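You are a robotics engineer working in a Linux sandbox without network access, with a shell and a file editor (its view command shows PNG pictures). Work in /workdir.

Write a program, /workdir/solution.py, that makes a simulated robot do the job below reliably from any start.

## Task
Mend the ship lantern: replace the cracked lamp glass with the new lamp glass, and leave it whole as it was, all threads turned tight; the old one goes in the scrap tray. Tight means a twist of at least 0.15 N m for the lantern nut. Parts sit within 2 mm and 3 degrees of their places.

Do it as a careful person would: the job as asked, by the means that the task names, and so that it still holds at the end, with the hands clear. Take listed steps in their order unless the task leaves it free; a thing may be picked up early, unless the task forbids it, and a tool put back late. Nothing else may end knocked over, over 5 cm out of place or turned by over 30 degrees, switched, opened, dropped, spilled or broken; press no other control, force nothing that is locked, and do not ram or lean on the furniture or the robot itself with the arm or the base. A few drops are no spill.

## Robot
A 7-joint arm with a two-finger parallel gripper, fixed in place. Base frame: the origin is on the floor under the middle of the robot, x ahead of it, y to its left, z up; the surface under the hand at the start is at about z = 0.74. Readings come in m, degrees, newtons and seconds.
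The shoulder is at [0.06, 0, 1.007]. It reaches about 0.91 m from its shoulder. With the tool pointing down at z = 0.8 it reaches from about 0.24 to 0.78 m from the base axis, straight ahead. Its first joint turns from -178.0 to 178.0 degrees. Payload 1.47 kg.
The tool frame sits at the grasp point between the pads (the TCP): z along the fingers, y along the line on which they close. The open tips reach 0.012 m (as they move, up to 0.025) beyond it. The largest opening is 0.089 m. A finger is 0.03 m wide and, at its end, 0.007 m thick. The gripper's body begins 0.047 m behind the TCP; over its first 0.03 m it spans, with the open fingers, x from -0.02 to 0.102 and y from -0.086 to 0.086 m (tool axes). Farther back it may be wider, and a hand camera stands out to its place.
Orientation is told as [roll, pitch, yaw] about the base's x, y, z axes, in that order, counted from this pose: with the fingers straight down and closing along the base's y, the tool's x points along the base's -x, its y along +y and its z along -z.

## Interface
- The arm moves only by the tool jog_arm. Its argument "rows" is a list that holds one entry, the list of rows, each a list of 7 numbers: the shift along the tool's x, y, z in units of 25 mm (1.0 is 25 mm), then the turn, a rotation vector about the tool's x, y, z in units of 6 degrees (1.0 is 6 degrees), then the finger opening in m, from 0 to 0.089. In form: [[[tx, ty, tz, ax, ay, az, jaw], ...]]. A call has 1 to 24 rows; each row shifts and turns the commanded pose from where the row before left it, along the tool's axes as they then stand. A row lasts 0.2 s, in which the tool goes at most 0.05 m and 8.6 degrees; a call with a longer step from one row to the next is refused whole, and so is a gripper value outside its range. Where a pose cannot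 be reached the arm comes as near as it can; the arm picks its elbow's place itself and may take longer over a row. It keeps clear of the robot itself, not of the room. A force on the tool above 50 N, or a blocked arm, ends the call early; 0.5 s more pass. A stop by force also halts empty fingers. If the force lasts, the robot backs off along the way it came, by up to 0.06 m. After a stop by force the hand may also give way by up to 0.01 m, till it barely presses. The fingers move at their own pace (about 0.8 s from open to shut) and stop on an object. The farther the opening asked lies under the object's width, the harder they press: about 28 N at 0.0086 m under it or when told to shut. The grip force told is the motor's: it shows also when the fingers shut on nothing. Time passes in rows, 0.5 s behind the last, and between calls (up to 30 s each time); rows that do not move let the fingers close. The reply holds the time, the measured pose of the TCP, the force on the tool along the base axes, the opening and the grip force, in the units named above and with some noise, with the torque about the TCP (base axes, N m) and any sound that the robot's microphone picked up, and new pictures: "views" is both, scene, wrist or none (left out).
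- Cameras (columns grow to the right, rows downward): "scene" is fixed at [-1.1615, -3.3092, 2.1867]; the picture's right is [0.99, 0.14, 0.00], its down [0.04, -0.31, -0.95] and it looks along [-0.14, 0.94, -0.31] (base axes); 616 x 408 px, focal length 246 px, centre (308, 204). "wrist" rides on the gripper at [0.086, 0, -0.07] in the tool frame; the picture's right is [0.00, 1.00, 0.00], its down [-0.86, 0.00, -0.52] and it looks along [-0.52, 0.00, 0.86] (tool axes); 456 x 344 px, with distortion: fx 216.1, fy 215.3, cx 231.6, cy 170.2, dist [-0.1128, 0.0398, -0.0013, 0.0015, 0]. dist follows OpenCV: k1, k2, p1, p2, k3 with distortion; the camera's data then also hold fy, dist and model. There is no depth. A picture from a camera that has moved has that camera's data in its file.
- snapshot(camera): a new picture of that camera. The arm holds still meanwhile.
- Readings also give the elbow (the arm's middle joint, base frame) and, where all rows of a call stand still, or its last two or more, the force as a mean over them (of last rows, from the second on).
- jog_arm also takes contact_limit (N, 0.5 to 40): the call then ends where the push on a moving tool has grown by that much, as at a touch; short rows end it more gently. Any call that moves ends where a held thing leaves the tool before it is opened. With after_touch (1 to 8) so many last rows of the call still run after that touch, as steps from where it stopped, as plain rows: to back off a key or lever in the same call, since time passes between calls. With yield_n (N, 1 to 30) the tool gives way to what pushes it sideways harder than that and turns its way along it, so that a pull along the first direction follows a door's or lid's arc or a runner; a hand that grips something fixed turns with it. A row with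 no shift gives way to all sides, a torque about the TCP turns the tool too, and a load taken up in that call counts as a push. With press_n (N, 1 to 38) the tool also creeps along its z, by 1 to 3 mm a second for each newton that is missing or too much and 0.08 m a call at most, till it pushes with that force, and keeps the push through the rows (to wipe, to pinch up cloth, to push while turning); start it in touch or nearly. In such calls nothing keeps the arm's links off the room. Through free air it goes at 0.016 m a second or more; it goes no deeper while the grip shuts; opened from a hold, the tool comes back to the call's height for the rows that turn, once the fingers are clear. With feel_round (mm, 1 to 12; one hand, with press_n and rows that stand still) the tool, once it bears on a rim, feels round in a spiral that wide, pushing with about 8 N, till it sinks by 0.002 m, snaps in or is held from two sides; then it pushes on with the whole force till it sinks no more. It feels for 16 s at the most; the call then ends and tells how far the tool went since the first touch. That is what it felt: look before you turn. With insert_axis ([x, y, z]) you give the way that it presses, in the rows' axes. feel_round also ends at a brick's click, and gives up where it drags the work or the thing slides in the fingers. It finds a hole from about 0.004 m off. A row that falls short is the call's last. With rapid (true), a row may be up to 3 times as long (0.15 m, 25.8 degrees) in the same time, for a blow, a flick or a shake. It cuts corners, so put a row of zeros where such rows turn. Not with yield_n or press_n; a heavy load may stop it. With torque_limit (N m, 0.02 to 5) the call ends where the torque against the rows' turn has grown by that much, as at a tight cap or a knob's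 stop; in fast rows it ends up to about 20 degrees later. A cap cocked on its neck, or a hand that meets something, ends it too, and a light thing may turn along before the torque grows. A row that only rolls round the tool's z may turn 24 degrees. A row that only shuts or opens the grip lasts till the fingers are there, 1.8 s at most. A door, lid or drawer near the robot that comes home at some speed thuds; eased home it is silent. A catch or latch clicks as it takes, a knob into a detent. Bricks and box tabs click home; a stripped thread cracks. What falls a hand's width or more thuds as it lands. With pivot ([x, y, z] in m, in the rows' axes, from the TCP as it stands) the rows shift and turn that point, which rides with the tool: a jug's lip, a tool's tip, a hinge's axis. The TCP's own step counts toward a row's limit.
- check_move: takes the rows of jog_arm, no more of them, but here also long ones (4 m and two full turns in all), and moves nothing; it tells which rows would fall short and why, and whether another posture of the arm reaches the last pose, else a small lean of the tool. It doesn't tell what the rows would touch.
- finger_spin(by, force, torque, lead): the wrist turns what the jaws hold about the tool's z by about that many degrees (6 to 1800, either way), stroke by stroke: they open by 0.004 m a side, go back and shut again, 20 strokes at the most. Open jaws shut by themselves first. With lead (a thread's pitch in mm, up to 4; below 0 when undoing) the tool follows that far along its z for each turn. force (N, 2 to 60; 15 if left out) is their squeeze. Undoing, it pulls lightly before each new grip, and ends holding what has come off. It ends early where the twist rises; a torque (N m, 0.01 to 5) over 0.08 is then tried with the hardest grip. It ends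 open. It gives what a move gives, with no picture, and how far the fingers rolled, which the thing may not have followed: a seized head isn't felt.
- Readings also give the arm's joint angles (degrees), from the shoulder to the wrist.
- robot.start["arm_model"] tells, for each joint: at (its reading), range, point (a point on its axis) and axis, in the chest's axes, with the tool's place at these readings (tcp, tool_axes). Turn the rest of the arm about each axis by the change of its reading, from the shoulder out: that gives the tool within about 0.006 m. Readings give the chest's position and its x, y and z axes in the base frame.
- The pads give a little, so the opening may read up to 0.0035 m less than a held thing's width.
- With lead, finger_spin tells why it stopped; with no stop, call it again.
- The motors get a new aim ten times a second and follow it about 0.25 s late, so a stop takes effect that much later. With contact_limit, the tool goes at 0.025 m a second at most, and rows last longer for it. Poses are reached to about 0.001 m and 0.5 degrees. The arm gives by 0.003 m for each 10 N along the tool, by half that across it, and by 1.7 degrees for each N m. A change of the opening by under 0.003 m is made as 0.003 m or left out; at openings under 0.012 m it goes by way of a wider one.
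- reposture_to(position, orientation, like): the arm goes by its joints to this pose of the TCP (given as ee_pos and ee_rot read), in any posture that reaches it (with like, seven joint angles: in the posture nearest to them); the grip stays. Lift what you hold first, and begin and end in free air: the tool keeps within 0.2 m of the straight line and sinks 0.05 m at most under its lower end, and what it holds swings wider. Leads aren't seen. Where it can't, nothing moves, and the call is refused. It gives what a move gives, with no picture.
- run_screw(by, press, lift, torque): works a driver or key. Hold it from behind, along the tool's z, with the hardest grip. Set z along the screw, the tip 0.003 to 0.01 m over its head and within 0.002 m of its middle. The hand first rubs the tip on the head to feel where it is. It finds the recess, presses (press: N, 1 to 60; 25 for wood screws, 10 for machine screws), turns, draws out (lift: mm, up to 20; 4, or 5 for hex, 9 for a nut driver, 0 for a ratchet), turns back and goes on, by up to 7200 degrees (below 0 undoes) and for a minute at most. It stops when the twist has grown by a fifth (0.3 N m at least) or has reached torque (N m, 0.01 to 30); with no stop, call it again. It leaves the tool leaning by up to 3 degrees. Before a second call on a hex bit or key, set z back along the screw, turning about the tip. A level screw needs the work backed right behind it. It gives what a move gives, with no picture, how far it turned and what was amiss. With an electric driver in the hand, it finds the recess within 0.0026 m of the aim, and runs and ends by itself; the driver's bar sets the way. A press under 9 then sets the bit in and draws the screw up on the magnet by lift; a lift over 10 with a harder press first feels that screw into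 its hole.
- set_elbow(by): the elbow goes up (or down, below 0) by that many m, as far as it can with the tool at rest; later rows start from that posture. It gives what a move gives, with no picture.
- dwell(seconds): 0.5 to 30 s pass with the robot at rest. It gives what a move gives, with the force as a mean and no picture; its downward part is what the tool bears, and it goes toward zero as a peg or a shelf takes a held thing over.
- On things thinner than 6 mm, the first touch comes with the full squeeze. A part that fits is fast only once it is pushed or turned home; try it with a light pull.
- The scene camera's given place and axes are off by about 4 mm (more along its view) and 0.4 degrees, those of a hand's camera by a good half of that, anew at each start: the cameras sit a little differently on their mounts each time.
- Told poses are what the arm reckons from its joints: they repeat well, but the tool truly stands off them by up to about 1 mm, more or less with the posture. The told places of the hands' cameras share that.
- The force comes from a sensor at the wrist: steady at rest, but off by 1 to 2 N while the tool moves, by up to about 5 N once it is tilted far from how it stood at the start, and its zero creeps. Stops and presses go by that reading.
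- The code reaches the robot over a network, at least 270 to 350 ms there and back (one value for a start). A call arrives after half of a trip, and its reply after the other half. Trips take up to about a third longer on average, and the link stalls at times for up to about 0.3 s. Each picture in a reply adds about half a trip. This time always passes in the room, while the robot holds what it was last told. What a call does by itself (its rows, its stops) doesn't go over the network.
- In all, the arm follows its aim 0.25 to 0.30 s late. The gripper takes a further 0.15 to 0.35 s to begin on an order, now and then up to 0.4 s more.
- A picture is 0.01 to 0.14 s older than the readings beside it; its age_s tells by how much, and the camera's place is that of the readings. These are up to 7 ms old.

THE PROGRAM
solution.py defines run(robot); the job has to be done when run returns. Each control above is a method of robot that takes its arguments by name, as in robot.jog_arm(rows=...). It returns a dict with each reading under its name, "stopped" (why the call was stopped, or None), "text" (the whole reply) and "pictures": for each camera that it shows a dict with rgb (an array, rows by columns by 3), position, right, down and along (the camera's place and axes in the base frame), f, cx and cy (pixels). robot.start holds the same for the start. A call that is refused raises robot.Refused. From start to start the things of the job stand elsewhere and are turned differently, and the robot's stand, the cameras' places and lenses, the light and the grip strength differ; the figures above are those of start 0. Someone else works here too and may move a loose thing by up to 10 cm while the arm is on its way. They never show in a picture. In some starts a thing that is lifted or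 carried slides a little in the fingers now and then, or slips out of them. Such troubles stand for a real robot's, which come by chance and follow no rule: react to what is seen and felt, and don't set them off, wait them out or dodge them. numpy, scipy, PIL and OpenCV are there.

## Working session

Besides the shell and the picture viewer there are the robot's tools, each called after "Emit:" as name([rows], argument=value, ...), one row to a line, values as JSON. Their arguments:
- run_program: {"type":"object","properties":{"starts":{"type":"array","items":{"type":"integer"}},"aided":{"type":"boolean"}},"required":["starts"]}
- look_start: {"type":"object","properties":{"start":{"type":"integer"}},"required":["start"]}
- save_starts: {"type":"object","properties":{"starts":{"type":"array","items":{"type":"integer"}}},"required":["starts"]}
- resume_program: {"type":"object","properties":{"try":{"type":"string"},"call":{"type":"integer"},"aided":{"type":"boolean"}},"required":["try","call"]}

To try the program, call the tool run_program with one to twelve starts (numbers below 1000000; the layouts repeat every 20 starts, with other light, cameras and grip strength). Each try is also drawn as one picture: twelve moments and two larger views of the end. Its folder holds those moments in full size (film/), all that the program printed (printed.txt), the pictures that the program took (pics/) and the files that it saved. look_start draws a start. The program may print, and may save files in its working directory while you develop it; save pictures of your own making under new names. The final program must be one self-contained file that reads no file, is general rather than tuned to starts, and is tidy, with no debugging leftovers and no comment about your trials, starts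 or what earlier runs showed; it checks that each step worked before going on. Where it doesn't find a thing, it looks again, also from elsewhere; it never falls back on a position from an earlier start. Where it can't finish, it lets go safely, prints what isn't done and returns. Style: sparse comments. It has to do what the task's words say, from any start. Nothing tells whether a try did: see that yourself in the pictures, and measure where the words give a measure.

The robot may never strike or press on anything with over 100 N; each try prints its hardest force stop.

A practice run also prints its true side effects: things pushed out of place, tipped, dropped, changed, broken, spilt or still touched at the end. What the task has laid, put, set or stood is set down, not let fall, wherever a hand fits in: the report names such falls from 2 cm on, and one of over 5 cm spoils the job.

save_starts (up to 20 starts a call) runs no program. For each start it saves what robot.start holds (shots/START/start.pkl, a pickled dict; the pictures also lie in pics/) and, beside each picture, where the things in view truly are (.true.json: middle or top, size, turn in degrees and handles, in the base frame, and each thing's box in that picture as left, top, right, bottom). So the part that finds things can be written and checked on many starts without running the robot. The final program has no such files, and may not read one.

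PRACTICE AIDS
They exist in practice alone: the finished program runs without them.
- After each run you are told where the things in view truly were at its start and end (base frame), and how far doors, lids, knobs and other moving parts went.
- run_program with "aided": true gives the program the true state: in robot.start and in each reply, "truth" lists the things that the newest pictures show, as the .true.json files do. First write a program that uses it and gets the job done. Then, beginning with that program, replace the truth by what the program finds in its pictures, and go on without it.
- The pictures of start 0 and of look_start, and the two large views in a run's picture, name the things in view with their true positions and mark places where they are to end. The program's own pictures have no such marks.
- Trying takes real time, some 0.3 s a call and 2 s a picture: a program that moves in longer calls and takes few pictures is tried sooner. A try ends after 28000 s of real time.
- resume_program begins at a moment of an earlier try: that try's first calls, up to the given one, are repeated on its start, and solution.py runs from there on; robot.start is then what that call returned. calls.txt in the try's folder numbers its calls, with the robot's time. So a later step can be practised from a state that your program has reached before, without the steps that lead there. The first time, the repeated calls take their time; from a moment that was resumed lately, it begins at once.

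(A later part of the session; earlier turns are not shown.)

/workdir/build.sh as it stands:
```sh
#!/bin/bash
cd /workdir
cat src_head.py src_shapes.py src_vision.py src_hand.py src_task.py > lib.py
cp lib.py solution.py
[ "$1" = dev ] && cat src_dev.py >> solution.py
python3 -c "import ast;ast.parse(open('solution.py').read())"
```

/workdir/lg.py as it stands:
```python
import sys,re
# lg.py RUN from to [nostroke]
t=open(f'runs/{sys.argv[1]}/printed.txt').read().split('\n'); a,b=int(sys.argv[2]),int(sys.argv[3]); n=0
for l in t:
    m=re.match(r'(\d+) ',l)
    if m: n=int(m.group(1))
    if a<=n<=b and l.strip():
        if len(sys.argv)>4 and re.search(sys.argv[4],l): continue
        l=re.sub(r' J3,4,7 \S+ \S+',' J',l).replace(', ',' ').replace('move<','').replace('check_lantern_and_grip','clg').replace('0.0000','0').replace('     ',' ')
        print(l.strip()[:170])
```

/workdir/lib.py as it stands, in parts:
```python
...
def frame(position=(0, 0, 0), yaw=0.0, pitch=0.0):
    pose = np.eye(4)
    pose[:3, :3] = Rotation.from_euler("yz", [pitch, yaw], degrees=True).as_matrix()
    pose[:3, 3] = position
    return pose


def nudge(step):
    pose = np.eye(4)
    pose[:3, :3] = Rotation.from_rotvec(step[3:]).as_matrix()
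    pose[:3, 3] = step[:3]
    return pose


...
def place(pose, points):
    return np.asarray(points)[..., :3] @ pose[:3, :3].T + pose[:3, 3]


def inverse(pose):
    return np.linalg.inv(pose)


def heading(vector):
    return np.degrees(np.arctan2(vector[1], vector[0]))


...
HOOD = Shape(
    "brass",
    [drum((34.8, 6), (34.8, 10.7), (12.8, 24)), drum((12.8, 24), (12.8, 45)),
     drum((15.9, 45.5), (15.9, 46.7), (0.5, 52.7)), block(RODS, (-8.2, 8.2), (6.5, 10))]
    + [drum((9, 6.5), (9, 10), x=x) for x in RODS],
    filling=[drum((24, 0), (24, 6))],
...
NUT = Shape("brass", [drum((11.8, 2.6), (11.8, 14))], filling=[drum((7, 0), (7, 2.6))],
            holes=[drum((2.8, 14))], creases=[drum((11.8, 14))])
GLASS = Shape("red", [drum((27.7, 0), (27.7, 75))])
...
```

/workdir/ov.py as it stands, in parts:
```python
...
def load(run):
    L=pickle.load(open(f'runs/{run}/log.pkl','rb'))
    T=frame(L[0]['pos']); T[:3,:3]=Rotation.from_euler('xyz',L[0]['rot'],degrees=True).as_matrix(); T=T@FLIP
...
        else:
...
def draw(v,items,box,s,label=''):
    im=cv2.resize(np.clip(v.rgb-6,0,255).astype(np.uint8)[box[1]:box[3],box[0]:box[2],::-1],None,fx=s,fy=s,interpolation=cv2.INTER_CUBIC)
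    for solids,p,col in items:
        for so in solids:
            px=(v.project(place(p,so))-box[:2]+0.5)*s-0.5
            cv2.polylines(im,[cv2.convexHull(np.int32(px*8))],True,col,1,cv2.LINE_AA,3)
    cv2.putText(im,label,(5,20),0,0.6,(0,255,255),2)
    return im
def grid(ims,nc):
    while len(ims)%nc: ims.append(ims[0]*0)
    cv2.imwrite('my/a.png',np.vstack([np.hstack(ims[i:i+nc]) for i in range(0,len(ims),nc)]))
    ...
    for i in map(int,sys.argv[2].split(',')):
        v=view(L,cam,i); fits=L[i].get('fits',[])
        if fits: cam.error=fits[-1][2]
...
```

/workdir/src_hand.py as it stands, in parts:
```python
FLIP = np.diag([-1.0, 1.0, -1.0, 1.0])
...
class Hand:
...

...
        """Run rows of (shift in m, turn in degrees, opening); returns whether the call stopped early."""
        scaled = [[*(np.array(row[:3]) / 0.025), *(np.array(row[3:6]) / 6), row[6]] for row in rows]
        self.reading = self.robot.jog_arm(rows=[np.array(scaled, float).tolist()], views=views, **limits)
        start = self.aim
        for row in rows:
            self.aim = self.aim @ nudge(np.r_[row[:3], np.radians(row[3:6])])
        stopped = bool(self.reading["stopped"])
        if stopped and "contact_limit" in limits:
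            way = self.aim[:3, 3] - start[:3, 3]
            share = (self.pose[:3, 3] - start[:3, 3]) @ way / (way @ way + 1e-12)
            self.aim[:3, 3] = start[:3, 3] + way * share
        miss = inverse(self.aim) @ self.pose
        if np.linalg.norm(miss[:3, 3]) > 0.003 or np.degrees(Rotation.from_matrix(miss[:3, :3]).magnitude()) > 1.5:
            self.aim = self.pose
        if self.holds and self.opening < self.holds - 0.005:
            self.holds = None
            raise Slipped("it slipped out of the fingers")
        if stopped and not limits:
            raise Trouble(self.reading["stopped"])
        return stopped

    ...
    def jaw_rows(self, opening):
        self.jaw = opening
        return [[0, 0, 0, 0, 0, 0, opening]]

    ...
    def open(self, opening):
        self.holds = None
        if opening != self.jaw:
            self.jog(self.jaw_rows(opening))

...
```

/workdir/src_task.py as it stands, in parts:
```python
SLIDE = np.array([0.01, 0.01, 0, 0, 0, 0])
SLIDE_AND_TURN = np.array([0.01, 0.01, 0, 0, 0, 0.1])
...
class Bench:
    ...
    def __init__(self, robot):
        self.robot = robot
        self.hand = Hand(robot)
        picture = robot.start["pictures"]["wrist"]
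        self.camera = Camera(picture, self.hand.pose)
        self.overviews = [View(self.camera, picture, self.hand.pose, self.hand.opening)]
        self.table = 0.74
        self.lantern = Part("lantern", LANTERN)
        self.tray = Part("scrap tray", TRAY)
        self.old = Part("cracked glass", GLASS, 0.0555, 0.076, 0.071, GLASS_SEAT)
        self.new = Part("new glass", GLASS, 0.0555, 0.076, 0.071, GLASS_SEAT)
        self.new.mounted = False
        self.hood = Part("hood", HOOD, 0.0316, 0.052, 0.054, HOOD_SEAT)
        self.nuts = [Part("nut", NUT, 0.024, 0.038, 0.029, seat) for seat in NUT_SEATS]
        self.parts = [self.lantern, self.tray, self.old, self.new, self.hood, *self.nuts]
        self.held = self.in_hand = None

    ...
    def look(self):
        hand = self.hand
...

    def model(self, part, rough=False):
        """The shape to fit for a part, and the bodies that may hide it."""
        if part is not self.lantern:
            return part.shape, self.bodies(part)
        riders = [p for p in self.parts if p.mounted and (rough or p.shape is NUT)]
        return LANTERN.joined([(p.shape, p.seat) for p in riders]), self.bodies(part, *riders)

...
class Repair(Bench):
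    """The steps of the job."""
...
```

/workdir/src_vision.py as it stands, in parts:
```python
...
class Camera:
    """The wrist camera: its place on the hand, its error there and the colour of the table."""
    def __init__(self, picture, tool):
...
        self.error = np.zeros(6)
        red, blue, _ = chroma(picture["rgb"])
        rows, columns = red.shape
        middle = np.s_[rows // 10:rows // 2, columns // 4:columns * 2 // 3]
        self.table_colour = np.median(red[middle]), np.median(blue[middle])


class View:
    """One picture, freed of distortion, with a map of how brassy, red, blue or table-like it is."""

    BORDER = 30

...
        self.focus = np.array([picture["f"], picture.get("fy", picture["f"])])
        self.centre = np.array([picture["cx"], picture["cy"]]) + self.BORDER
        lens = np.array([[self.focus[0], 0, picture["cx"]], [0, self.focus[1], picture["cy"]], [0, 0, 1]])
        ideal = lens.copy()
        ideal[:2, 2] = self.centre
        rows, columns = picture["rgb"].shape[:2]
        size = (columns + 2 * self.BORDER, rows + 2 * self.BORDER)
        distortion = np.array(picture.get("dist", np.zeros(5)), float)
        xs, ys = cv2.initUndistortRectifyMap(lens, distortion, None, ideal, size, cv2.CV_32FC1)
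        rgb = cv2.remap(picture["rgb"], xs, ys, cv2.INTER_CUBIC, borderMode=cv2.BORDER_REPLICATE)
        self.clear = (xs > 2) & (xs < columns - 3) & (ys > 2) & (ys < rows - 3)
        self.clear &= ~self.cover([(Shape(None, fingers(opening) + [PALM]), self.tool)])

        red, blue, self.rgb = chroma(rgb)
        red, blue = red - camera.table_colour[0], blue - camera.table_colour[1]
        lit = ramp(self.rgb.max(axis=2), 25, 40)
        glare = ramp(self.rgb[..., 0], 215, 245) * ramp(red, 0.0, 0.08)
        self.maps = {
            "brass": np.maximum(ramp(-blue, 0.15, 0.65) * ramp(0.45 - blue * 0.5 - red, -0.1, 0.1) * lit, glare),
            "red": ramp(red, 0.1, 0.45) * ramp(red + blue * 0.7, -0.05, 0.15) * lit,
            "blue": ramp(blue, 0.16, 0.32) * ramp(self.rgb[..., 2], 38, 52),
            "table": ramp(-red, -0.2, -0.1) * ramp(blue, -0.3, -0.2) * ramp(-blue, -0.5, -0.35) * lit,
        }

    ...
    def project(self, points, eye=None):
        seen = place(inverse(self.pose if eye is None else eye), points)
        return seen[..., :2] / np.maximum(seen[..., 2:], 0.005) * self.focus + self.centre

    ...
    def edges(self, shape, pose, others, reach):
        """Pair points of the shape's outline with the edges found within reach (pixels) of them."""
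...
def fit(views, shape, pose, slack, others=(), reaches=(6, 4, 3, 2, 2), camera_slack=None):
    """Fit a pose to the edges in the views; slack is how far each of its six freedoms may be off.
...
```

```bash
cd /workdir
python3 - <<'E'
s=open('src_vision.py').read()
s=s.replace('''        self.mount = inverse(tool) @ self.told(picture)
''','''        told = frame(picture["position"])
        told[:3, :3] = Rotation.from_matrix(np.c_[picture["right"], picture["down"], picture["along"]]).as_matrix()
        self.mount = inverse(tool) @ told
''')
a=s.index('    @staticmethod\n    def told'); b=s.index('class View')
s=s[:a].rstrip()+'\n\n\n'+s[b:]
s=s.replace('''    def __init__(self, camera, picture, opening):
        self.camera = camera
        self.told = camera.told(picture)
        self.tool = self.told @ inverse(camera.mount)
''','''    def __init__(self, camera, picture, tool, opening):
        self.camera, self.tool = camera, tool
        self.told = tool @ camera.mount
''')
open('src_vision.py','w').write(s)
s=open('src_task.py').read()
s=s.replace('View(self.camera, picture, self.hand.opening)','View(self.camera, picture, self.hand.pose, self.hand.opening)')
s=s.replace('''        return View(self.camera, self.robot.snapshot(camera="wrist")["pictures"]["wrist"], self.hand.opening)''','''        hand = self.hand
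        hand.jog(hand.jaw_rows(hand.jaw), views="wrist")
        return View(self.camera, hand.reading["pictures"]["wrist"], hand.pose, hand.opening)''')
open('src_task.py','w').write(s)
s=open('src_hand.py').read()
s=s.replace('def jog(self, rows, **limits):','def jog(self, rows, views="none", **limits):').replace('views="none", **limits)\n        start','views=views, **limits)\n        start')
open('src_hand.py','w').write(s)
s=open('ov.py').read()
s=s.replace("    return L,Camera(L[0]['pics']['wrist'],T)","""    cam=Camera(L[0]['pics']['wrist'],T); L[0]['tool']=T
    for l in L[1:]:
        if 'pos' in l:
            T=frame(l['pos']); T[:3,:3]=Rotation.from_euler('xyz',l['rot'],degrees=True).as_matrix(); l['tool']=T@FLIP
        else:
            p=l['pics']['wrist']; E=frame(p['position']-np.array([0.821,1.385,-0.836])/1000)
            E[:3,:3]=Rotation.from_rotvec([0.0716,-0.0456,-0.0901],degrees=True).as_matrix()@Rotation.from_matrix(np.c_[p['right'],p['down'],p['along']]).as_matrix()
            M=frame([.08564,0,-.07036]); M[:3,:3]=Rotation.from_matrix([[0,-.85601,-.51696],[1,0,0],[0,-.51696,.85601]]).as_matrix()
            l['tool']=E@inverse(M)
    return L,cam
def view(L,cam,i): return View(cam,L[i]['pics']['wrist'],L[i]['tool'],L[i]['w'])""").replace("v=View(cam,L[i]['pics']['wrist'],L[i]['w']);","v=view(L,cam,i);")
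open('ov.py','w').write(s)
E
./build.sh dev
cat > t_c.py <<'E'
from ov import *
L,cam=load('011_start0')
class R: pass
r=R(); r.start=pickle.load(open('shots/0/start.pkl','rb')); b=Repair(r); b.camera=cam
b.lantern.pose=frame((0.413,-0.539,0.74),37)
shape,others=b.model(b.lantern,rough=True)
vs=[view(L,cam,i) for i in (2,3,4,5)]
p,sh=fit(vs,shape,b.lantern.pose,SLIDE_AND_TURN,others,camera_slack=[0.003]*3+[0.005]*3)
M=cam.mount@nudge(cam.error)
print(p[:3,3],heading(p[:3,0]),sh,cam.error[:3]*1000,np.degrees(cam.error[3:])); print(np.round(M,5))
for i,l in enumerate(L):
    for f in l.get('fits',[]):
        n=len(f[0]); z=max(s[:,2].max() for s in f[0])
        sp=NUT if z<0.02 else GLASS if abs(z-.075)<.001 else HOOD if abs(z-.0527)<.001 else None
        if sp is None or ('grip' not in l['tag'] and 'set_down' not in l['tag'] and not l['tag'].startswith('fit_')): continue
        v=view(L,cam,i)
        if (inverse(v.tool)@f[1])[2,3]>0.09: continue
        ih=inverse(v.tool)@f[1]; ih=frame([0,0,ih[2,3]])@FLIP@frame(yaw=90*(sp is HOOD))
        out=''
        for slack in ([0.005,0.005,0.005,0,0,0],[0.005,0.005,0.005,0.1,0.1,0.05*(sp is HOOD)]):
            p,sh=fit([v],sp,v.tool@ih,slack,[],(10,6,4,3,2,2)); q=inverse(v.tool)@p
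            out+=' | %s %s %.2f'%(np.round(q[:3,3]*1000,1),np.round(Rotation.from_matrix((q@inverse(ih))[:3,:3]).as_rotvec(degrees=True),1),sh)
        print(i,l['tag'][:22],int(z*1000),out)
E
python3 t_c.py
```

```text
[ 0.4130358  -0.53966395  0.74      ] 36.59499390372458 0.8910828025477707 [-1.79707326 -0.89625438 -1.06546601] [0.12347341 0.38460715 0.24870674]
[[ 5.0000e-05 -8.5726e-01 -5.1488e-01  8.6320e-02]
 [ 9.9998e-01 -3.1400e-03  5.3200e-03 -4.0000e-04]
 [-6.1800e-03 -5.1487e-01  8.5724e-01 -6.9850e-02]
 [ 0.0000e+00  0.0000e+00  0.0000e+00  1.0000e+00]]
8 set_down<park<remove_n 14  | [-0.8  0.1 36.4] [-0.  0.  0.] 0.92 | [-0.6  0.1 36.2] [-0.2  0.3 -0. ] 0.92
12 set_down<park<remove_n 14  | [-0.9  0.  35.5] [-0.  0. -0.] 0.94 | [-0.9  0.  35.5] [-0.1  0.  -0. ] 0.93
17 set_down<park<remove_h 52  | [ 1.3  0.2 53.3] [ 0. -0. -0.] 0.76 | [ 1.   0.2 53.4] [-0.3 -1.3 -0.5] 0.76
22 set_down<scrap_old_gla 75  | [ 0.8  0.3 71.6] [-0.  0.  0.] 0.75 | [ 0.7  0.5 71.6] [-0.5 -0.1 -0. ] 0.75
26 fit_new_glass 75  | [ 0.1  0.2 71.9] [-0. -0.  0.] 0.68 | [ 0.   0.2 70.5] [-0. -4.  0.] 0.93
27 check_lantern_and_grip 75  | [ 0.1  0.2 71.9] [ 0. -0. -0.] 0.67 | [ 0.1  0.3 70.3] [-0.2 -4.3 -0. ] 0.93
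28 check_lantern_and_grip 75  | [ 1.7  0.3 71.3] [-0.  0.  0.] 0.86 | [ 1.4  0.4 70.4] [-0.3 -3.   0. ] 0.93
29 check_lantern_and_grip 75  | [ 1.2  0.3 71.4] [-0. -0.  0.] 0.75 | [ 0.7  0.3 70.3] [-0.3 -3.6  0. ] 0.89
30 check_lantern_and_grip 75  | [ 1.9  0.1 70.7] [-0. -0. -0.] 0.72 | [-0.3  0.1 70.1] [-0.  -4.8 -0. ] 0.87
31 check_lantern_and_grip 75  | [-0.2  0.2 71.8] [ 0.  0. -0.] 0.66 | [-0.6  0.1 70.1] [-0.  -5.1  0. ] 0.92
32 check_lantern_and_grip 75  | [-0.8  0.2 72. ] [ 0.  0. -0.] 0.64 | [-0.8  0.1 70.1] [-0.  -5.2 -0. ] 0.90
36 fit_hood 52  | [ 0.4  0.2 54.6] [ 0. -0.  0.] 0.65 | [ 1.3  0.2 53.9] [-0.   5.2 -0.1] 0.71
37 check_lantern_and_grip 52  | [ 0.8  0.2 54.3] [ 0. -0.  0.] 0.78 | [ 0.5  0.2 54.1] [-0.1 -1.6 -0.1] 0.80
41 fit_nut 14  | [-0.2  0.1 29.6] [-0.  0.  0.] 0.96 | [-0.9  0.1 30.1] [ 0.2 -1.   0. ] 0.96
42 check_lantern_and_grip 14  | [-0.6  0.1 29.9] [-0.  0. -0.] 0.99 | [-0.5  0.1 29.9] [ 0.2  0.2 -0. ] 0.99
46 fit_nut 14  | [-1.4  0.1 29.1] [ 0. -0.  0.] 0.96 | [-1.7  0.1 29.3] [-0.1 -0.4 -0. ] 0.96
47 check_lantern_and_grip 14  | [-1.4  0.2 29.1] [ 0. -0. -0.] 0.95 | [-1.6  0.1 29.3] [ 0.3 -0.4 -0. ] 0.95
48 check_lantern_and_grip 14  | [-1.3  0.1 29. ] [ 0.  0. -0.] 0.95 | [-1.8  0.1 29.4] [ 0.1 -0.8 -0. ] 0.95
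49 check_lantern_and_grip 14  | [-1.3  0.2 28.9] [-0. -0. -0.] 0.94 | [-1.7  0.2 29.2] [ 0.2 -0.7  0. ] 0.95
50 check_lantern_and_grip 14  | [-1.2  0.2 28.8] [ 0. -0. -0.] 0.95 | [-1.7  0.2 29.2] [-0.  -0.8  0. ] 0.94
51 check_lantern_and_grip 14  | [-1.2  0.2 28.8] [ 0. -0.  0.] 0.93 | [-1.5  0.1 29.1] [ 0.5 -0.6 -0. ] 0.93
52 check_lantern_and_grip 14  | [-1.1  0.2 28.7] [-0. -0. -0.] 0.95 | [-1.6  0.1 29.1] [ 0.2 -0.8 -0. ] 0.95
53 check_lantern_and_grip 14  | [-1.1  0.2 28.7] [-0.  0.  0.] 0.95 | [-1.7  0.1 29.1] [ 0.6 -1.   0. ] 0.95
54 check_lantern_and_grip 14  | [-0.9  0.1 28.5] [-0. -0.  0.] 0.93 | [-1.5  0.1 29. ] [ 0.2 -1.   0. ] 0.94
55 set_down<park<recover 14  | [-0.9  0.1 28.5] [ 0.  0. -0.] 0.98 | [-1.4  0.1 28.9] [ 0.2 -0.8 -0. ] 0.98
60 fit_nut 14  | [-1.9  0.1 29.3] [-0. -0.  0.] 0.95 | [-1.9  0.1 29.3] [0.4 0.1 0. ] 0.95
61 check_lantern_and_grip 14  | [-2.   0.2 29.4] [ 0. -0. -0.] 0.92 | [-2.3  0.2 29.6] [-0.4 -0.6 -0. ] 0.92
62 check_lantern_and_grip 14  | [-1.9  0.2 29.2] [-0.  0. -0.] 0.93 | [-2.1  0.2 29.4] [ 0.1 -0.3  0. ] 0.93
63 check_lantern_and_grip 14  | [-1.7  0.2 29.1] [-0.  0. -0.] 0.93 | [-2.1  0.1 29.4] [ 0.2 -0.6  0. ] 0.93
64 check_lantern_and_grip 14  | [-1.7  0.2 29. ] [-0. -0. -0.] 0.94 | [-2.1  0.2 29.3] [-0.1 -0.7  0. ] 0.93
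65 check_lantern_and_grip 14  | [-1.8  0.2 29. ] [-0. -0.  0.] 0.94 | [-2.2  0.2 29.4] [-0.1 -0.7  0. ] 0.93
66 check_lantern_and_grip 14  | [-1.8  0.1 29. ] [-0.  0. -0.] 0.93 | [-2.4  0.2 29.5] [-0.3 -1.  -0. ] 0.93
67 check_lantern_and_grip 14  | [-1.7  0.2 28.9] [0. 0. 0.] 0.93 | [-2.1  0.1 29.2] [ 0.3 -0.8  0. ] 0.93
68 check_lantern_and_grip 14  | [-1.6  0.2 28.7] [ 0.  0. -0.] 0.94 | [-2.1  0.1 29.2] [ 0.4 -0.9 -0. ] 0.94
69 set_down<park<recover 14  | [-1.5  0.1 28.7] [ 0.  0. -0.] 0.97 | [-1.9  0.1 29. ] [ 0.1 -0.7 -0. ] 0.97
74 fit_nut 14  | [ 0.6  0.1 28. ] [ 0. -0. -0.] 0.97 | [ 0.4  0.1 28.2] [-0.2 -0.3 -0. ] 0.96
75 check_lantern_and_grip 14  | [ 0.5  0.2 28.1] [ 0.  0. -0.] 0.98 | [ 0.1  0.1 28.4] [ 0.1 -0.7 -0. ] 0.98
```

```bash
cd /workdir && cat > t_g.py <<'E'
from ov import *
L,cam=load('011_start0'); cam.error=np.r_[np.array([-1.797,-0.896,-1.065])/1000,np.radians([0.123,0.385,0.249])]
ims=[]
for i,x,z in ((22,0,71.3),(26,0,71.5),(27,0,71.5)):
    v=view(L,cam,i); p=v.tool@frame([x/1000,0,z/1000])@FLIP
    ims.append(draw(v,[],np.array([190,150,330,340]),3.57,str(i)))
    ims.append(draw(v,[(GLASS.solids,p,(255,255,0))],np.array([190,150,330,340]),3.57,str(i)))
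grid(ims[::2]+ims[1::2],3)
E
python3 t_g.py
```

```text
(no output)
```

View /workdir/my/a.png

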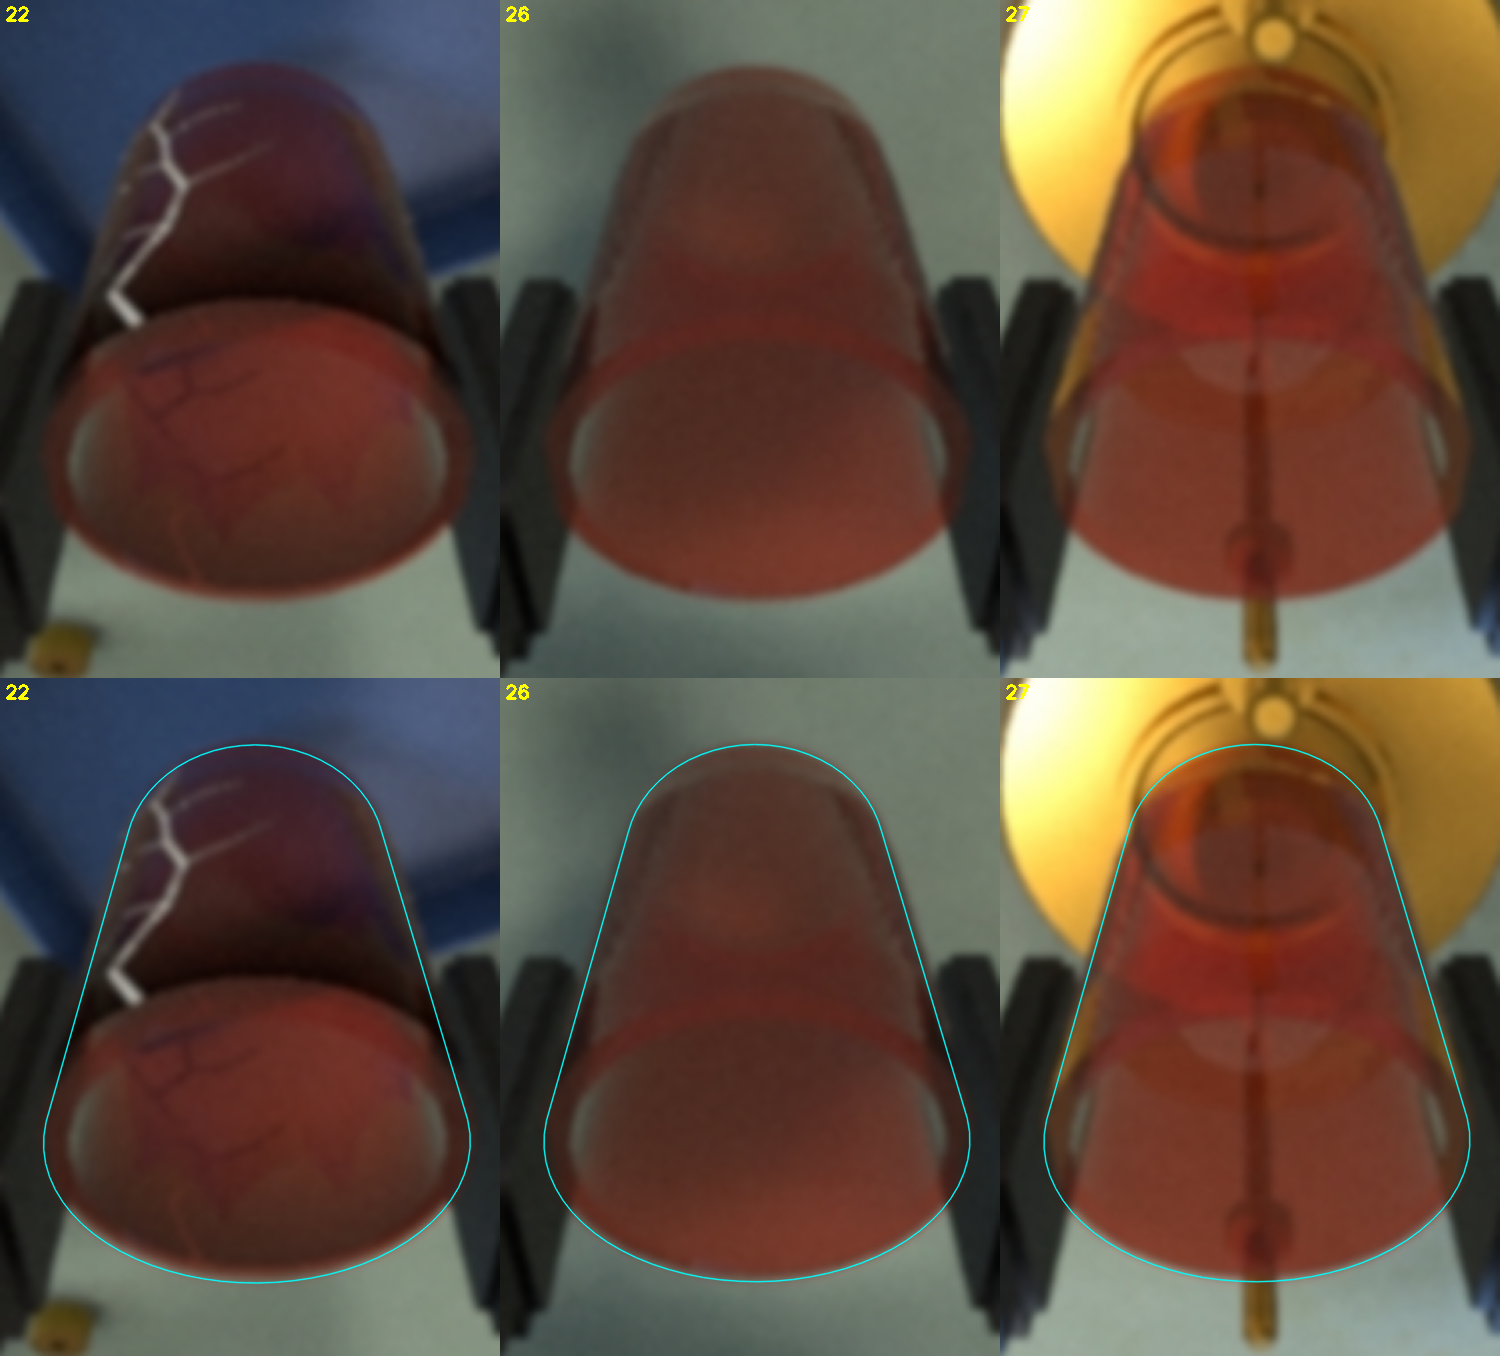

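```bash
cd /workdir && cat > t_g2.py <<'E'
from ov import *
L,cam=load('011_start0'); cam.error=np.r_[np.array([-1.797,-0.896,-1.065])/1000,np.radians([0.123,0.385,0.249])]
for i,x,z in ((22,0,71.3),(26,0,71.5)):
    v=view(L,cam,i); p=v.tool@frame([x/1000,0.0001,z/1000])@FLIP
    pts,sp,n,w=v.edges(GLASS,p,[],3)
    off=np.sum((sp-v.project(place(p,pts)))*n,1)
    print(i); print(' '.join('(a%d z%d %.1f)'%(heading(q),q[2]*1000,o) for q,o,ww in list(zip(pts,off,w))[::4] if ww>.2))
v=view(L,cam,25); p=frame((0.6462,-0.3272,0.74))
p,sh=fit([v],GLASS,p,SLIDE,[]); print(p[:3,3],sh)
pts,sp,n,w=v.edges(GLASS,p,[],3)
off=np.sum((sp-v.project(place(p,pts)))*n,1)
print(' '.join('(a%d z%d %.1f)'%(heading(q),q[2]*1000,o) for q,o,ww in list(zip(pts,off,w))[::4] if ww>.2))
E
python3 t_g2.py
```

```text
22
(a62 z75 -1.0) (a53 z75 -1.1) (a44 z75 -1.2) (a36 z75 -1.3) (a27 z75 -1.4) (a19 z75 -1.3) (a11 z75 -1.5) (a3 z75 -1.5) (a-4 z75 -1.8) (a-12 z75 -1.6) (a-20 z75 -1.3) (a-28 z75 -1.5) (a-36 z75 -1.5) (a-45 z75 -1.0) (a-54 z75 -1.3) (a-63 z75 -1.1) (a-106 z38 2.3) (a-106 z32 -0.9) (a-106 z25 0.5) (a-106 z19 -1.4) (a-106 z12 -3.0) (a-106 z6 1.0) (a-106 z0 -0.2) (a-119 z0 0.0) (a-131 z0 -1.3) (a-142 z0 -2.9) (a-153 z0 0.9) (a-164 z0 1.0) (a-175 z0 1.1) (a174 z0 1.3) (a164 z0 1.2) (a153 z0 1.0) (a142 z0 1.2) (a130 z0 0.9) (a118 z0 0.7) (a106 z0 0.8) (a106 z6 1.6) (a106 z13 1.5) (a106 z19 -0.8) (a106 z26 -0.9) (a106 z32 -1.5) (a106 z38 -1.7)
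26
(a60 z75 -0.6) (a51 z75 -0.7) (a42 z75 -0.7) (a34 z75 -0.9) (a25 z75 -0.7) (a17 z75 -0.7) (a9 z75 -0.9) (a1 z75 -1.0) (a-6 z75 -0.9) (a-14 z75 -0.9) (a-22 z75 -0.9) (a-30 z75 -1.1) (a-38 z75 -1.0) (a-47 z75 -0.7) (a-56 z75 -0.7) (a-106 z40 1.2) (a-106 z33 1.0) (a-106 z27 1.3) (a-106 z20 1.3) (a-106 z14 1.6) (a-106 z8 1.0) (a-106 z1 0.2) (a-116 z0 -0.4) (a-128 z0 -2.7) (a-151 z0 0.5) (a-161 z0 0.4) (a-172 z0 0.2) (a177 z0 0.1) (a166 z0 0.1) (a156 z0 0.2) (a145 z0 0.2) (a133 z0 -0.2) (a121 z0 -0.3) (a109 z0 0.4) (a106 z5 0.7) (a106 z11 1.2) (a106 z17 1.3) (a106 z24 1.5) (a106 z30 1.4) (a106 z37 1.4)
[ 0.646521   -0.32797398  0.74      ] 0.7688679245283019
(a-112 z75 0.0) (a-122 z75 0.0) (a-131 z75 0.1) (a-141 z75 -0.0) (a-150 z75 0.0) (a-159 z75 -0.1) (a-168 z75 -0.1) (a-177 z75 -0.0) (a174 z75 -0.2) (a165 z75 0.2) (a157 z75 0.1) (a148 z75 -0.3) (a139 z75 0.2) (a131 z75 -0.1) (a122 z75 -0.1) (a113 z75 0.0) (a104 z75 0.0) (a95 z75 -0.1) (a86 z75 0.1) (a76 z75 0.2) (a66 z75 0.1) (a57 z75 0.2) (a47 z75 0.3) (a44 z68 -0.2) (a44 z59 -3.0) (a44 z40 1.2) (a44 z31 1.5) (a44 z22 1.3) (a44 z13 1.2) (a44 z4 0.7) (a38 z0 0.1) (a26 z0 -0.9) (a15 z0 -1.5) (a3 z0 -2.7) (a-6 z0 -0.1) (a-17 z0 -0.1) (a-28 z0 -0.1) (a-38 z0 -0.1) (a-49 z0 -2.7) (a-60 z0 -2.4) (a-71 z0 -1.3) (a-83 z0 -0.4) (a-95 z0 0.1) (a-95 z8 0.8) (a-95 z18 0.9) (a-95 z27 0.8) (a-95 z36 0.9) (a-95 z45 1.2) (a-95 z54 -1.7) (a-95 z64 -1.8) (a-95 z73 0.0) (a-103 z75 -0.0)
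```

```bash
cd /workdir && sed -i 's/^GLASS = .*/GLASS = Shape("red", [drum((27.6, 0), (28.2, 9), (28.6, 25), (28.6, 50), (28.2, 66), (27.6, 75))])/' src_shapes.py && ./build.sh dev && python3 t_c.py | grep -v ' 14  |'; python3 t_g2.py | cut -c1-1200; python3 ov.py 011_start0 17,36,37 3 110,100,410,340
```

```text
[ 0.4130358  -0.53966395  0.74      ] 36.59499390372458 0.8910828025477707 [-1.79707326 -0.89625438 -1.06546601] [0.12347341 0.38460715 0.24870674]
[[ 5.0000e-05 -8.5726e-01 -5.1488e-01  8.6320e-02]
 [ 9.9998e-01 -3.1400e-03  5.3200e-03 -4.0000e-04]
 [-6.1800e-03 -5.1487e-01  8.5724e-01 -6.9850e-02]
 [ 0.0000e+00  0.0000e+00  0.0000e+00  1.0000e+00]]
17 set_down<park<remove_h 52  | [ 1.3  0.2 53.3] [ 0. -0. -0.] 0.76 | [ 1.   0.2 53.4] [-0.3 -1.3 -0.5] 0.76
22 set_down<scrap_old_gla 75  | [ 0.9  0.3 71.5] [-0.  0.  0.] 0.90 | [ 0.9  0.5 71.5] [-0.4 -0.1 -0. ] 0.92
26 fit_new_glass 75  | [ 0.1  0.1 71.8] [-0. -0.  0.] 0.93 | [ 0.2  0.1 71.9] [0.1 0.4 0. ] 0.94
27 check_lantern_and_grip 75  | [ 0.1  0.2 71.8] [ 0. -0. -0.] 0.93 | [ 0.1  0.2 71.8] [-0.1  0.   0. ] 0.93
28 check_lantern_and_grip 75  | [ 1.3  0.3 71.5] [-0.  0.  0.] 0.90 | [ 1.5  0.4 71.8] [-0.3  1.5  0. ] 0.92
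29 check_lantern_and_grip 75  | [ 0.6  0.2 71.7] [-0. -0.  0.] 0.87 | [ 0.7  0.2 71.8] [-0.   0.8  0. ] 0.89
30 check_lantern_and_grip 75  | [-0.3  0.1 71.9] [-0. -0. -0.] 0.85 | [-0.4  0.1 71.8] [ 0.1 -0.6 -0. ] 0.86
31 check_lantern_and_grip 75  | [-0.5  0.1 71.9] [ 0.  0. -0.] 0.90 | [-0.6  0.  71.7] [ 0.2 -0.8 -0. ] 0.90
32 check_lantern_and_grip 75  | [-0.7  0.1 72. ] [ 0.  0. -0.] 0.91 | [-1.  -0.  71.7] [ 0.2 -1.1 -0. ] 0.90
36 fit_hood 52  | [ 0.4  0.2 54.6] [ 0. -0.  0.] 0.65 | [ 1.3  0.2 53.9] [-0.   5.2 -0.1] 0.71
37 check_lantern_and_grip 52  | [ 0.8  0.2 54.3] [ 0. -0.  0.] 0.78 | [ 0.5  0.2 54.1] [-0.1 -1.6 -0.1] 0.80
22
(a62 z75 -0.8) (a53 z75 -1.0) (a44 z75 -1.0) (a36 z75 -1.1) (a27 z75 -1.3) (a19 z75 -1.2) (a11 z75 -1.4) (a3 z75 -1.4) (a-4 z75 -1.7) (a-12 z75 -1.4) (a-20 z75 -1.3) (a-28 z75 -1.4) (a-36 z75 -1.4) (a-45 z75 -0.9) (a-54 z75 -1.1) (a-63 z75 -0.9) (a-106 z35 0.8) (a-106 z28 -2.4) (a-112 z25 0.2) (a-112 z16 -1.0) (a-112 z7 -0.4) (a-116 z0 -1.6) (a-128 z0 -1.4) (a-140 z0 -0.1) (a-151 z0 1.1) (a-162 z0 1.0) (a-172 z0 1.2) (a176 z0 1.4) (a166 z0 1.3) (a155 z0 1.2) (a144 z0 1.3) (a133 z0 1.1) (a121 z0 1.1) (a118 z7 0.5) (a112 z12 0.9) (a112 z21 -1.8) (a106 z25 -2.3) (a106 z32 1.1) (a106 z39 -3.1)
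26
(a60 z75 -0.5) (a51 z75 -0.6) (a42 z75 -0.5) (a34 z75 -0.7) (a25 z75 -0.6) (a17 z75 -0.6) (a9 z75 -0.7) (a1 z75 -0.9) (a-6 z75 -0.8) (a-14 z75 -0.8) (a-22 z75 -0.8) (a-30 z75 -1.0) (a-38 z75 -0.9) (a-47 z75 -0.6) (a-56 z75 -0.6) (a-106 z37 -0.2) (a-106 z30 -0.1) (a-109 z25 0.1) (a-112 z18 0.5) (a-112 z9 0.3) (a-113 z0 -0.0) (a-125 z0 -2.0) (a-148 z0 0.7) (a-159 z0 0.5) (a-169 z0 0.5) (a179 z0 0.3) (a169 z0 0.3) (a158 z0 0.4) (a147 z0 0.4) (a136 z0 0.4) (a124 z0 -0.5) (a118 z5 0.2) (a112 z10 0.1) (a112 z19 0.2) (a108 z25 0.1) (a106 z30 -0.0) (a106 z37 -0.0)
[ 0.64641372 -0.32786934  0.74      ] 0.8625592417061612
(a-112 z75 0.3) (a-122 z75 0.2) (a-131 z75 0.2) (a-141 z75 0.1) (a-150 z75 0.1) (a-159 z75 -0.0) (a-168 z75 -0.0) (a-177 z75 -0.0) (a173 z75 -0.3) (a165 z75 0.1) (a156 z75 0.0) (a147 z75 -0.3) (a139 z75 0.2) (a130 z75 -0.2) (a121 z75 -0.2) (a112 z75 0.0) (a103 z75 0.0) (a94 z75 -0.0) (a84 z75 -0.0) (a75 z75 0.2) (a65 z75 0.3) (a55 z75 0.2) (a50 z72 0.2) (a50 z66 -0.7) (a44 z62 -3.1) (a44 z54 -2.0) (a45 z36 -0.0) (a45 z27 0.1) (a39 z22 0.4) (a39 z10 0.2) (a33 z3 0.1) (a24 z0 -0.7) (a13 z0 -1.2) (a1 z0 -2.7) (a-8 z0 -3.2) (a-19 z0 0.1) (a-30 z0 0.1) (a-41 z0 0.2) (a-52 z0 -2.4) (a-63 z0 -1.7) (a-74 z0 -0.8) (a-84 z2 0.0) (a-90 z9 0.1) (a-90 z21 0.2) (a-95 z26 -0.3) (a-95 z36 -0.2) (a-95 z45 0.0) (a-95 z54 0.3) (a-95 z61 0.7) (a-99 z66 -0.5) (a-101 z71 0.1) (a-105 z75 0.2)
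```

View /workdir/my/a.png

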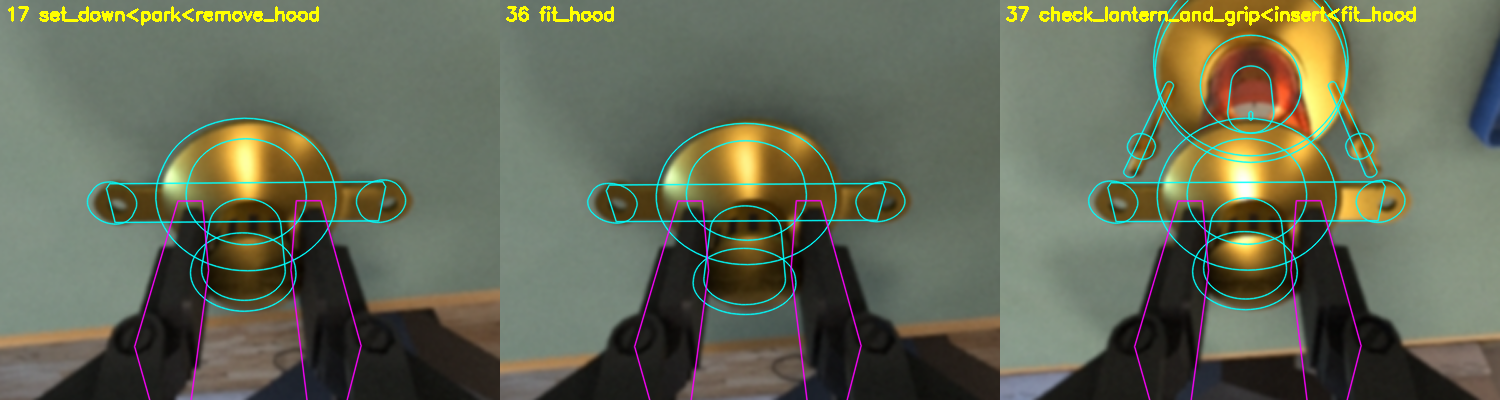

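```bash
cd /workdir && python3 lg.py 011_start0 192 228 'travel|open<|roll_to' | cut -c1-150; cat > t_h.py <<'E'
from ov import *
L,cam=load('011_start0'); cam.error=np.r_[np.array([-1.797,-0.896,-1.065])/1000,np.radians([0.123,0.385,0.249])]
ims=[]
for i in (17,36):
    v=view(L,cam,i); p=v.tool@frame([0,0,0.054])@FLIP@frame(yaw=90)
    p,sh=fit([v],HOOD,p,[0.005,0.005,0.005,0,0,0.05],[],(10,6,4,3,2,2))
    box=np.array([155,160,365,300]); s=7.1
    im=draw(v,[(HOOD.outline+HOOD.holes,p,(255,255,0))],box,s,str(i))
    pts,sp,n,w=v.edges(HOOD,p,[],3)
    for q,ww in zip(sp,w):
        if ww>.2: cv2.circle(im,tuple(np.int32((q-box[:2]+.5)*s)),2,(0,0,255),-1)
    ims.append(im)
grid(ims,1)
E
python3 t_h.py
```

```text
192 396s feel_down<insert [0.418 -0.5357 0.8416] [0.0 2.3 37.5] F[0.0 -0.1 0.4] Mz-0.01 w0.0548/25 J 75 TOUCH
193 397s rise<insert [0.4177 -0.5354 0.8457] [0.0 2.3 37.5] F[0.0 -0.2 -1.5] Mz-0.02 w0.0548/25 J 75
194 398s insert<fit_new_glass [0.4168 -0.5367 0.8433] [0.0 2.3 37.5] F[-0.2 -0.2 -1.4] Mz-0.02 w0.0548/25 J 75
195 400s feel_down<insert [0.4163 -0.5374 0.8399] [0.0 2.5 37.5] F[-1.4 -1.3 -1.9] Mz-0.01 w0.0548/26 J 75 TOUCH
196 402s feel_down<insert [0.4161 -0.5373 0.8364] [0.0 2.4 37.5] F[-0.7 -1.2 -0.3] Mz-0.01 w0.0548/26 J 75 TOUCH
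197 403s feel_down<insert [0.4161 -0.5373 0.8364] [0.0 2.4 37.5] F[-0.7 -1.4 -0.4] Mz-0.02 w0.0548/25 J 75 TOUCH
199 407s rise<fit_new_glass [0.4167 -0.5363 0.8865] [-0.1 2.4 37.5] F[-0.1 0.2 -0.3] Mz-0.02 w0.0760/0 J 76
202 PIC 33 sight_lantern<fit_hood
TRUE new[0.413 -0.54 0.801] y-95 t0
fit measure<sight_lantern<fit_hood n1 r66 (0.4140 -0.5386 0.7400 y37.4 t0.0) d(-0.0 0.0 0.0) share 0.94
204 PIC 34 sight_lantern<fit_hood
fit measure<sight_lantern<fit_hood n2 r66 (0.4140 -0.5384 0.7400 y37.7 t0.0) d(0.0 0.2 0.0) share 0.91
207 PIC 35 pick_up<fit_hood
fit measure<pick_up<fit_hood n1 r62 (0.3788 -0.1989 0.7400 y37.5 t0.0) d(0.1 -0.1 0.0) share 0.84
208 424s pick_up<fit_hood [0.3784 -0.1987 0.8266] [0.1 0.2 127.2] F[-0.1 -0.2 -0.3] Mz0.00 w0.0520/0 J 24
209 427s feel_down<pick_up [0.3784 -0.1985 0.7944] [0.2 0.2 127.3] F[-0.3 -0.2 -0.2] Mz-0.01 w0.0520/0 J 20
210 428s grip<pick_up<fit_hood [0.3783 -0.1986 0.7947] [0.1 0.2 127.2] F[-0.8 -0.3 -0.2] Mz-0.01 w0.0316/26 J 20
211 430s rise<fit_hood [0.3784 -0.1989 0.8103] [0.1 0.2 127.2] F[0.1 -0.3 -1.9] Mz-0.01 w0.0316/27 J 22
212 PIC 36 fit_hood
TRUE hood[0.379 -0.199 0.782] y-143 t0
fit check_grip<fit_hood n1 r62 (0.3801 -0.1990 0.7563 y37.6 t5.4) d(-0.8 -1.2 0.8) share 0.71
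215 PIC 37 clg<insert<fit_hood
TRUE hood[0.415 -0.54 0.895] y-143 t5
fit check_grip<clg<insert n1 r62 (0.4143 -0.5367 0.8686 y37.6 t6.6) d(-0.7 0.6 -0.4) share 0.85
fit measure<clg<insert n1 r66 (0.4141 -0.5387 0.7400 y37.3 t0.0) d(0.1 -0.3 0.0) share 0.94
216 439s insert<fit_hood [0.4131 -0.5372 0.9231] [0.1 1.2 127.4] F[-0.8 0.2 -2.0] Mz-0.01 w0.0316/26 J -15
217 440s insert<fit_hood [0.4133 -0.5363 0.9097] [0.1 1.2 127.4] F[0.2 0.2 -1.9] Mz-0.01 w0.0316/26 J -15
218 442s feel_down<insert [0.4132 -0.5374 0.9051] [0.1 1.2 127.4] F[-0.3 0.0 -1.9] Mz-0.02 w0.0316/26 J -15 TOUCH
219 445s feel_down<insert [0.4133 -0.5377 0.8876] [0.1 1.2 127.3] F[-0.6 -0.7 -1.7] Mz-0.05 w0.0316/26 J -16 TOUCH
221 449s rise<fit_hood [0.4137 -0.5369 0.923] [0.2 1.2 127.3] F[-0.3 0.0 -1.0] Mz-0.02 w0.0524/0 J -15
224 PIC 38 sight_lantern<fit_nut
TRUE new[0.413 -0.539 0.801] y-95 t0
fit measure<sight_lantern<fit_nut n1 r66 (0.4143 -0.5386 0.7400 y37.5 t0.0) d(0.3 -0.2 0.0) share 0.92
226 PIC 39 sight_lantern<fit_nut
fit measure<sight_lantern<fit_nut n2 r66 (0.4142 -0.5386 0.7400 y37.4 t0.0) d(-0.2 0.0 0.0) share 0.91
```

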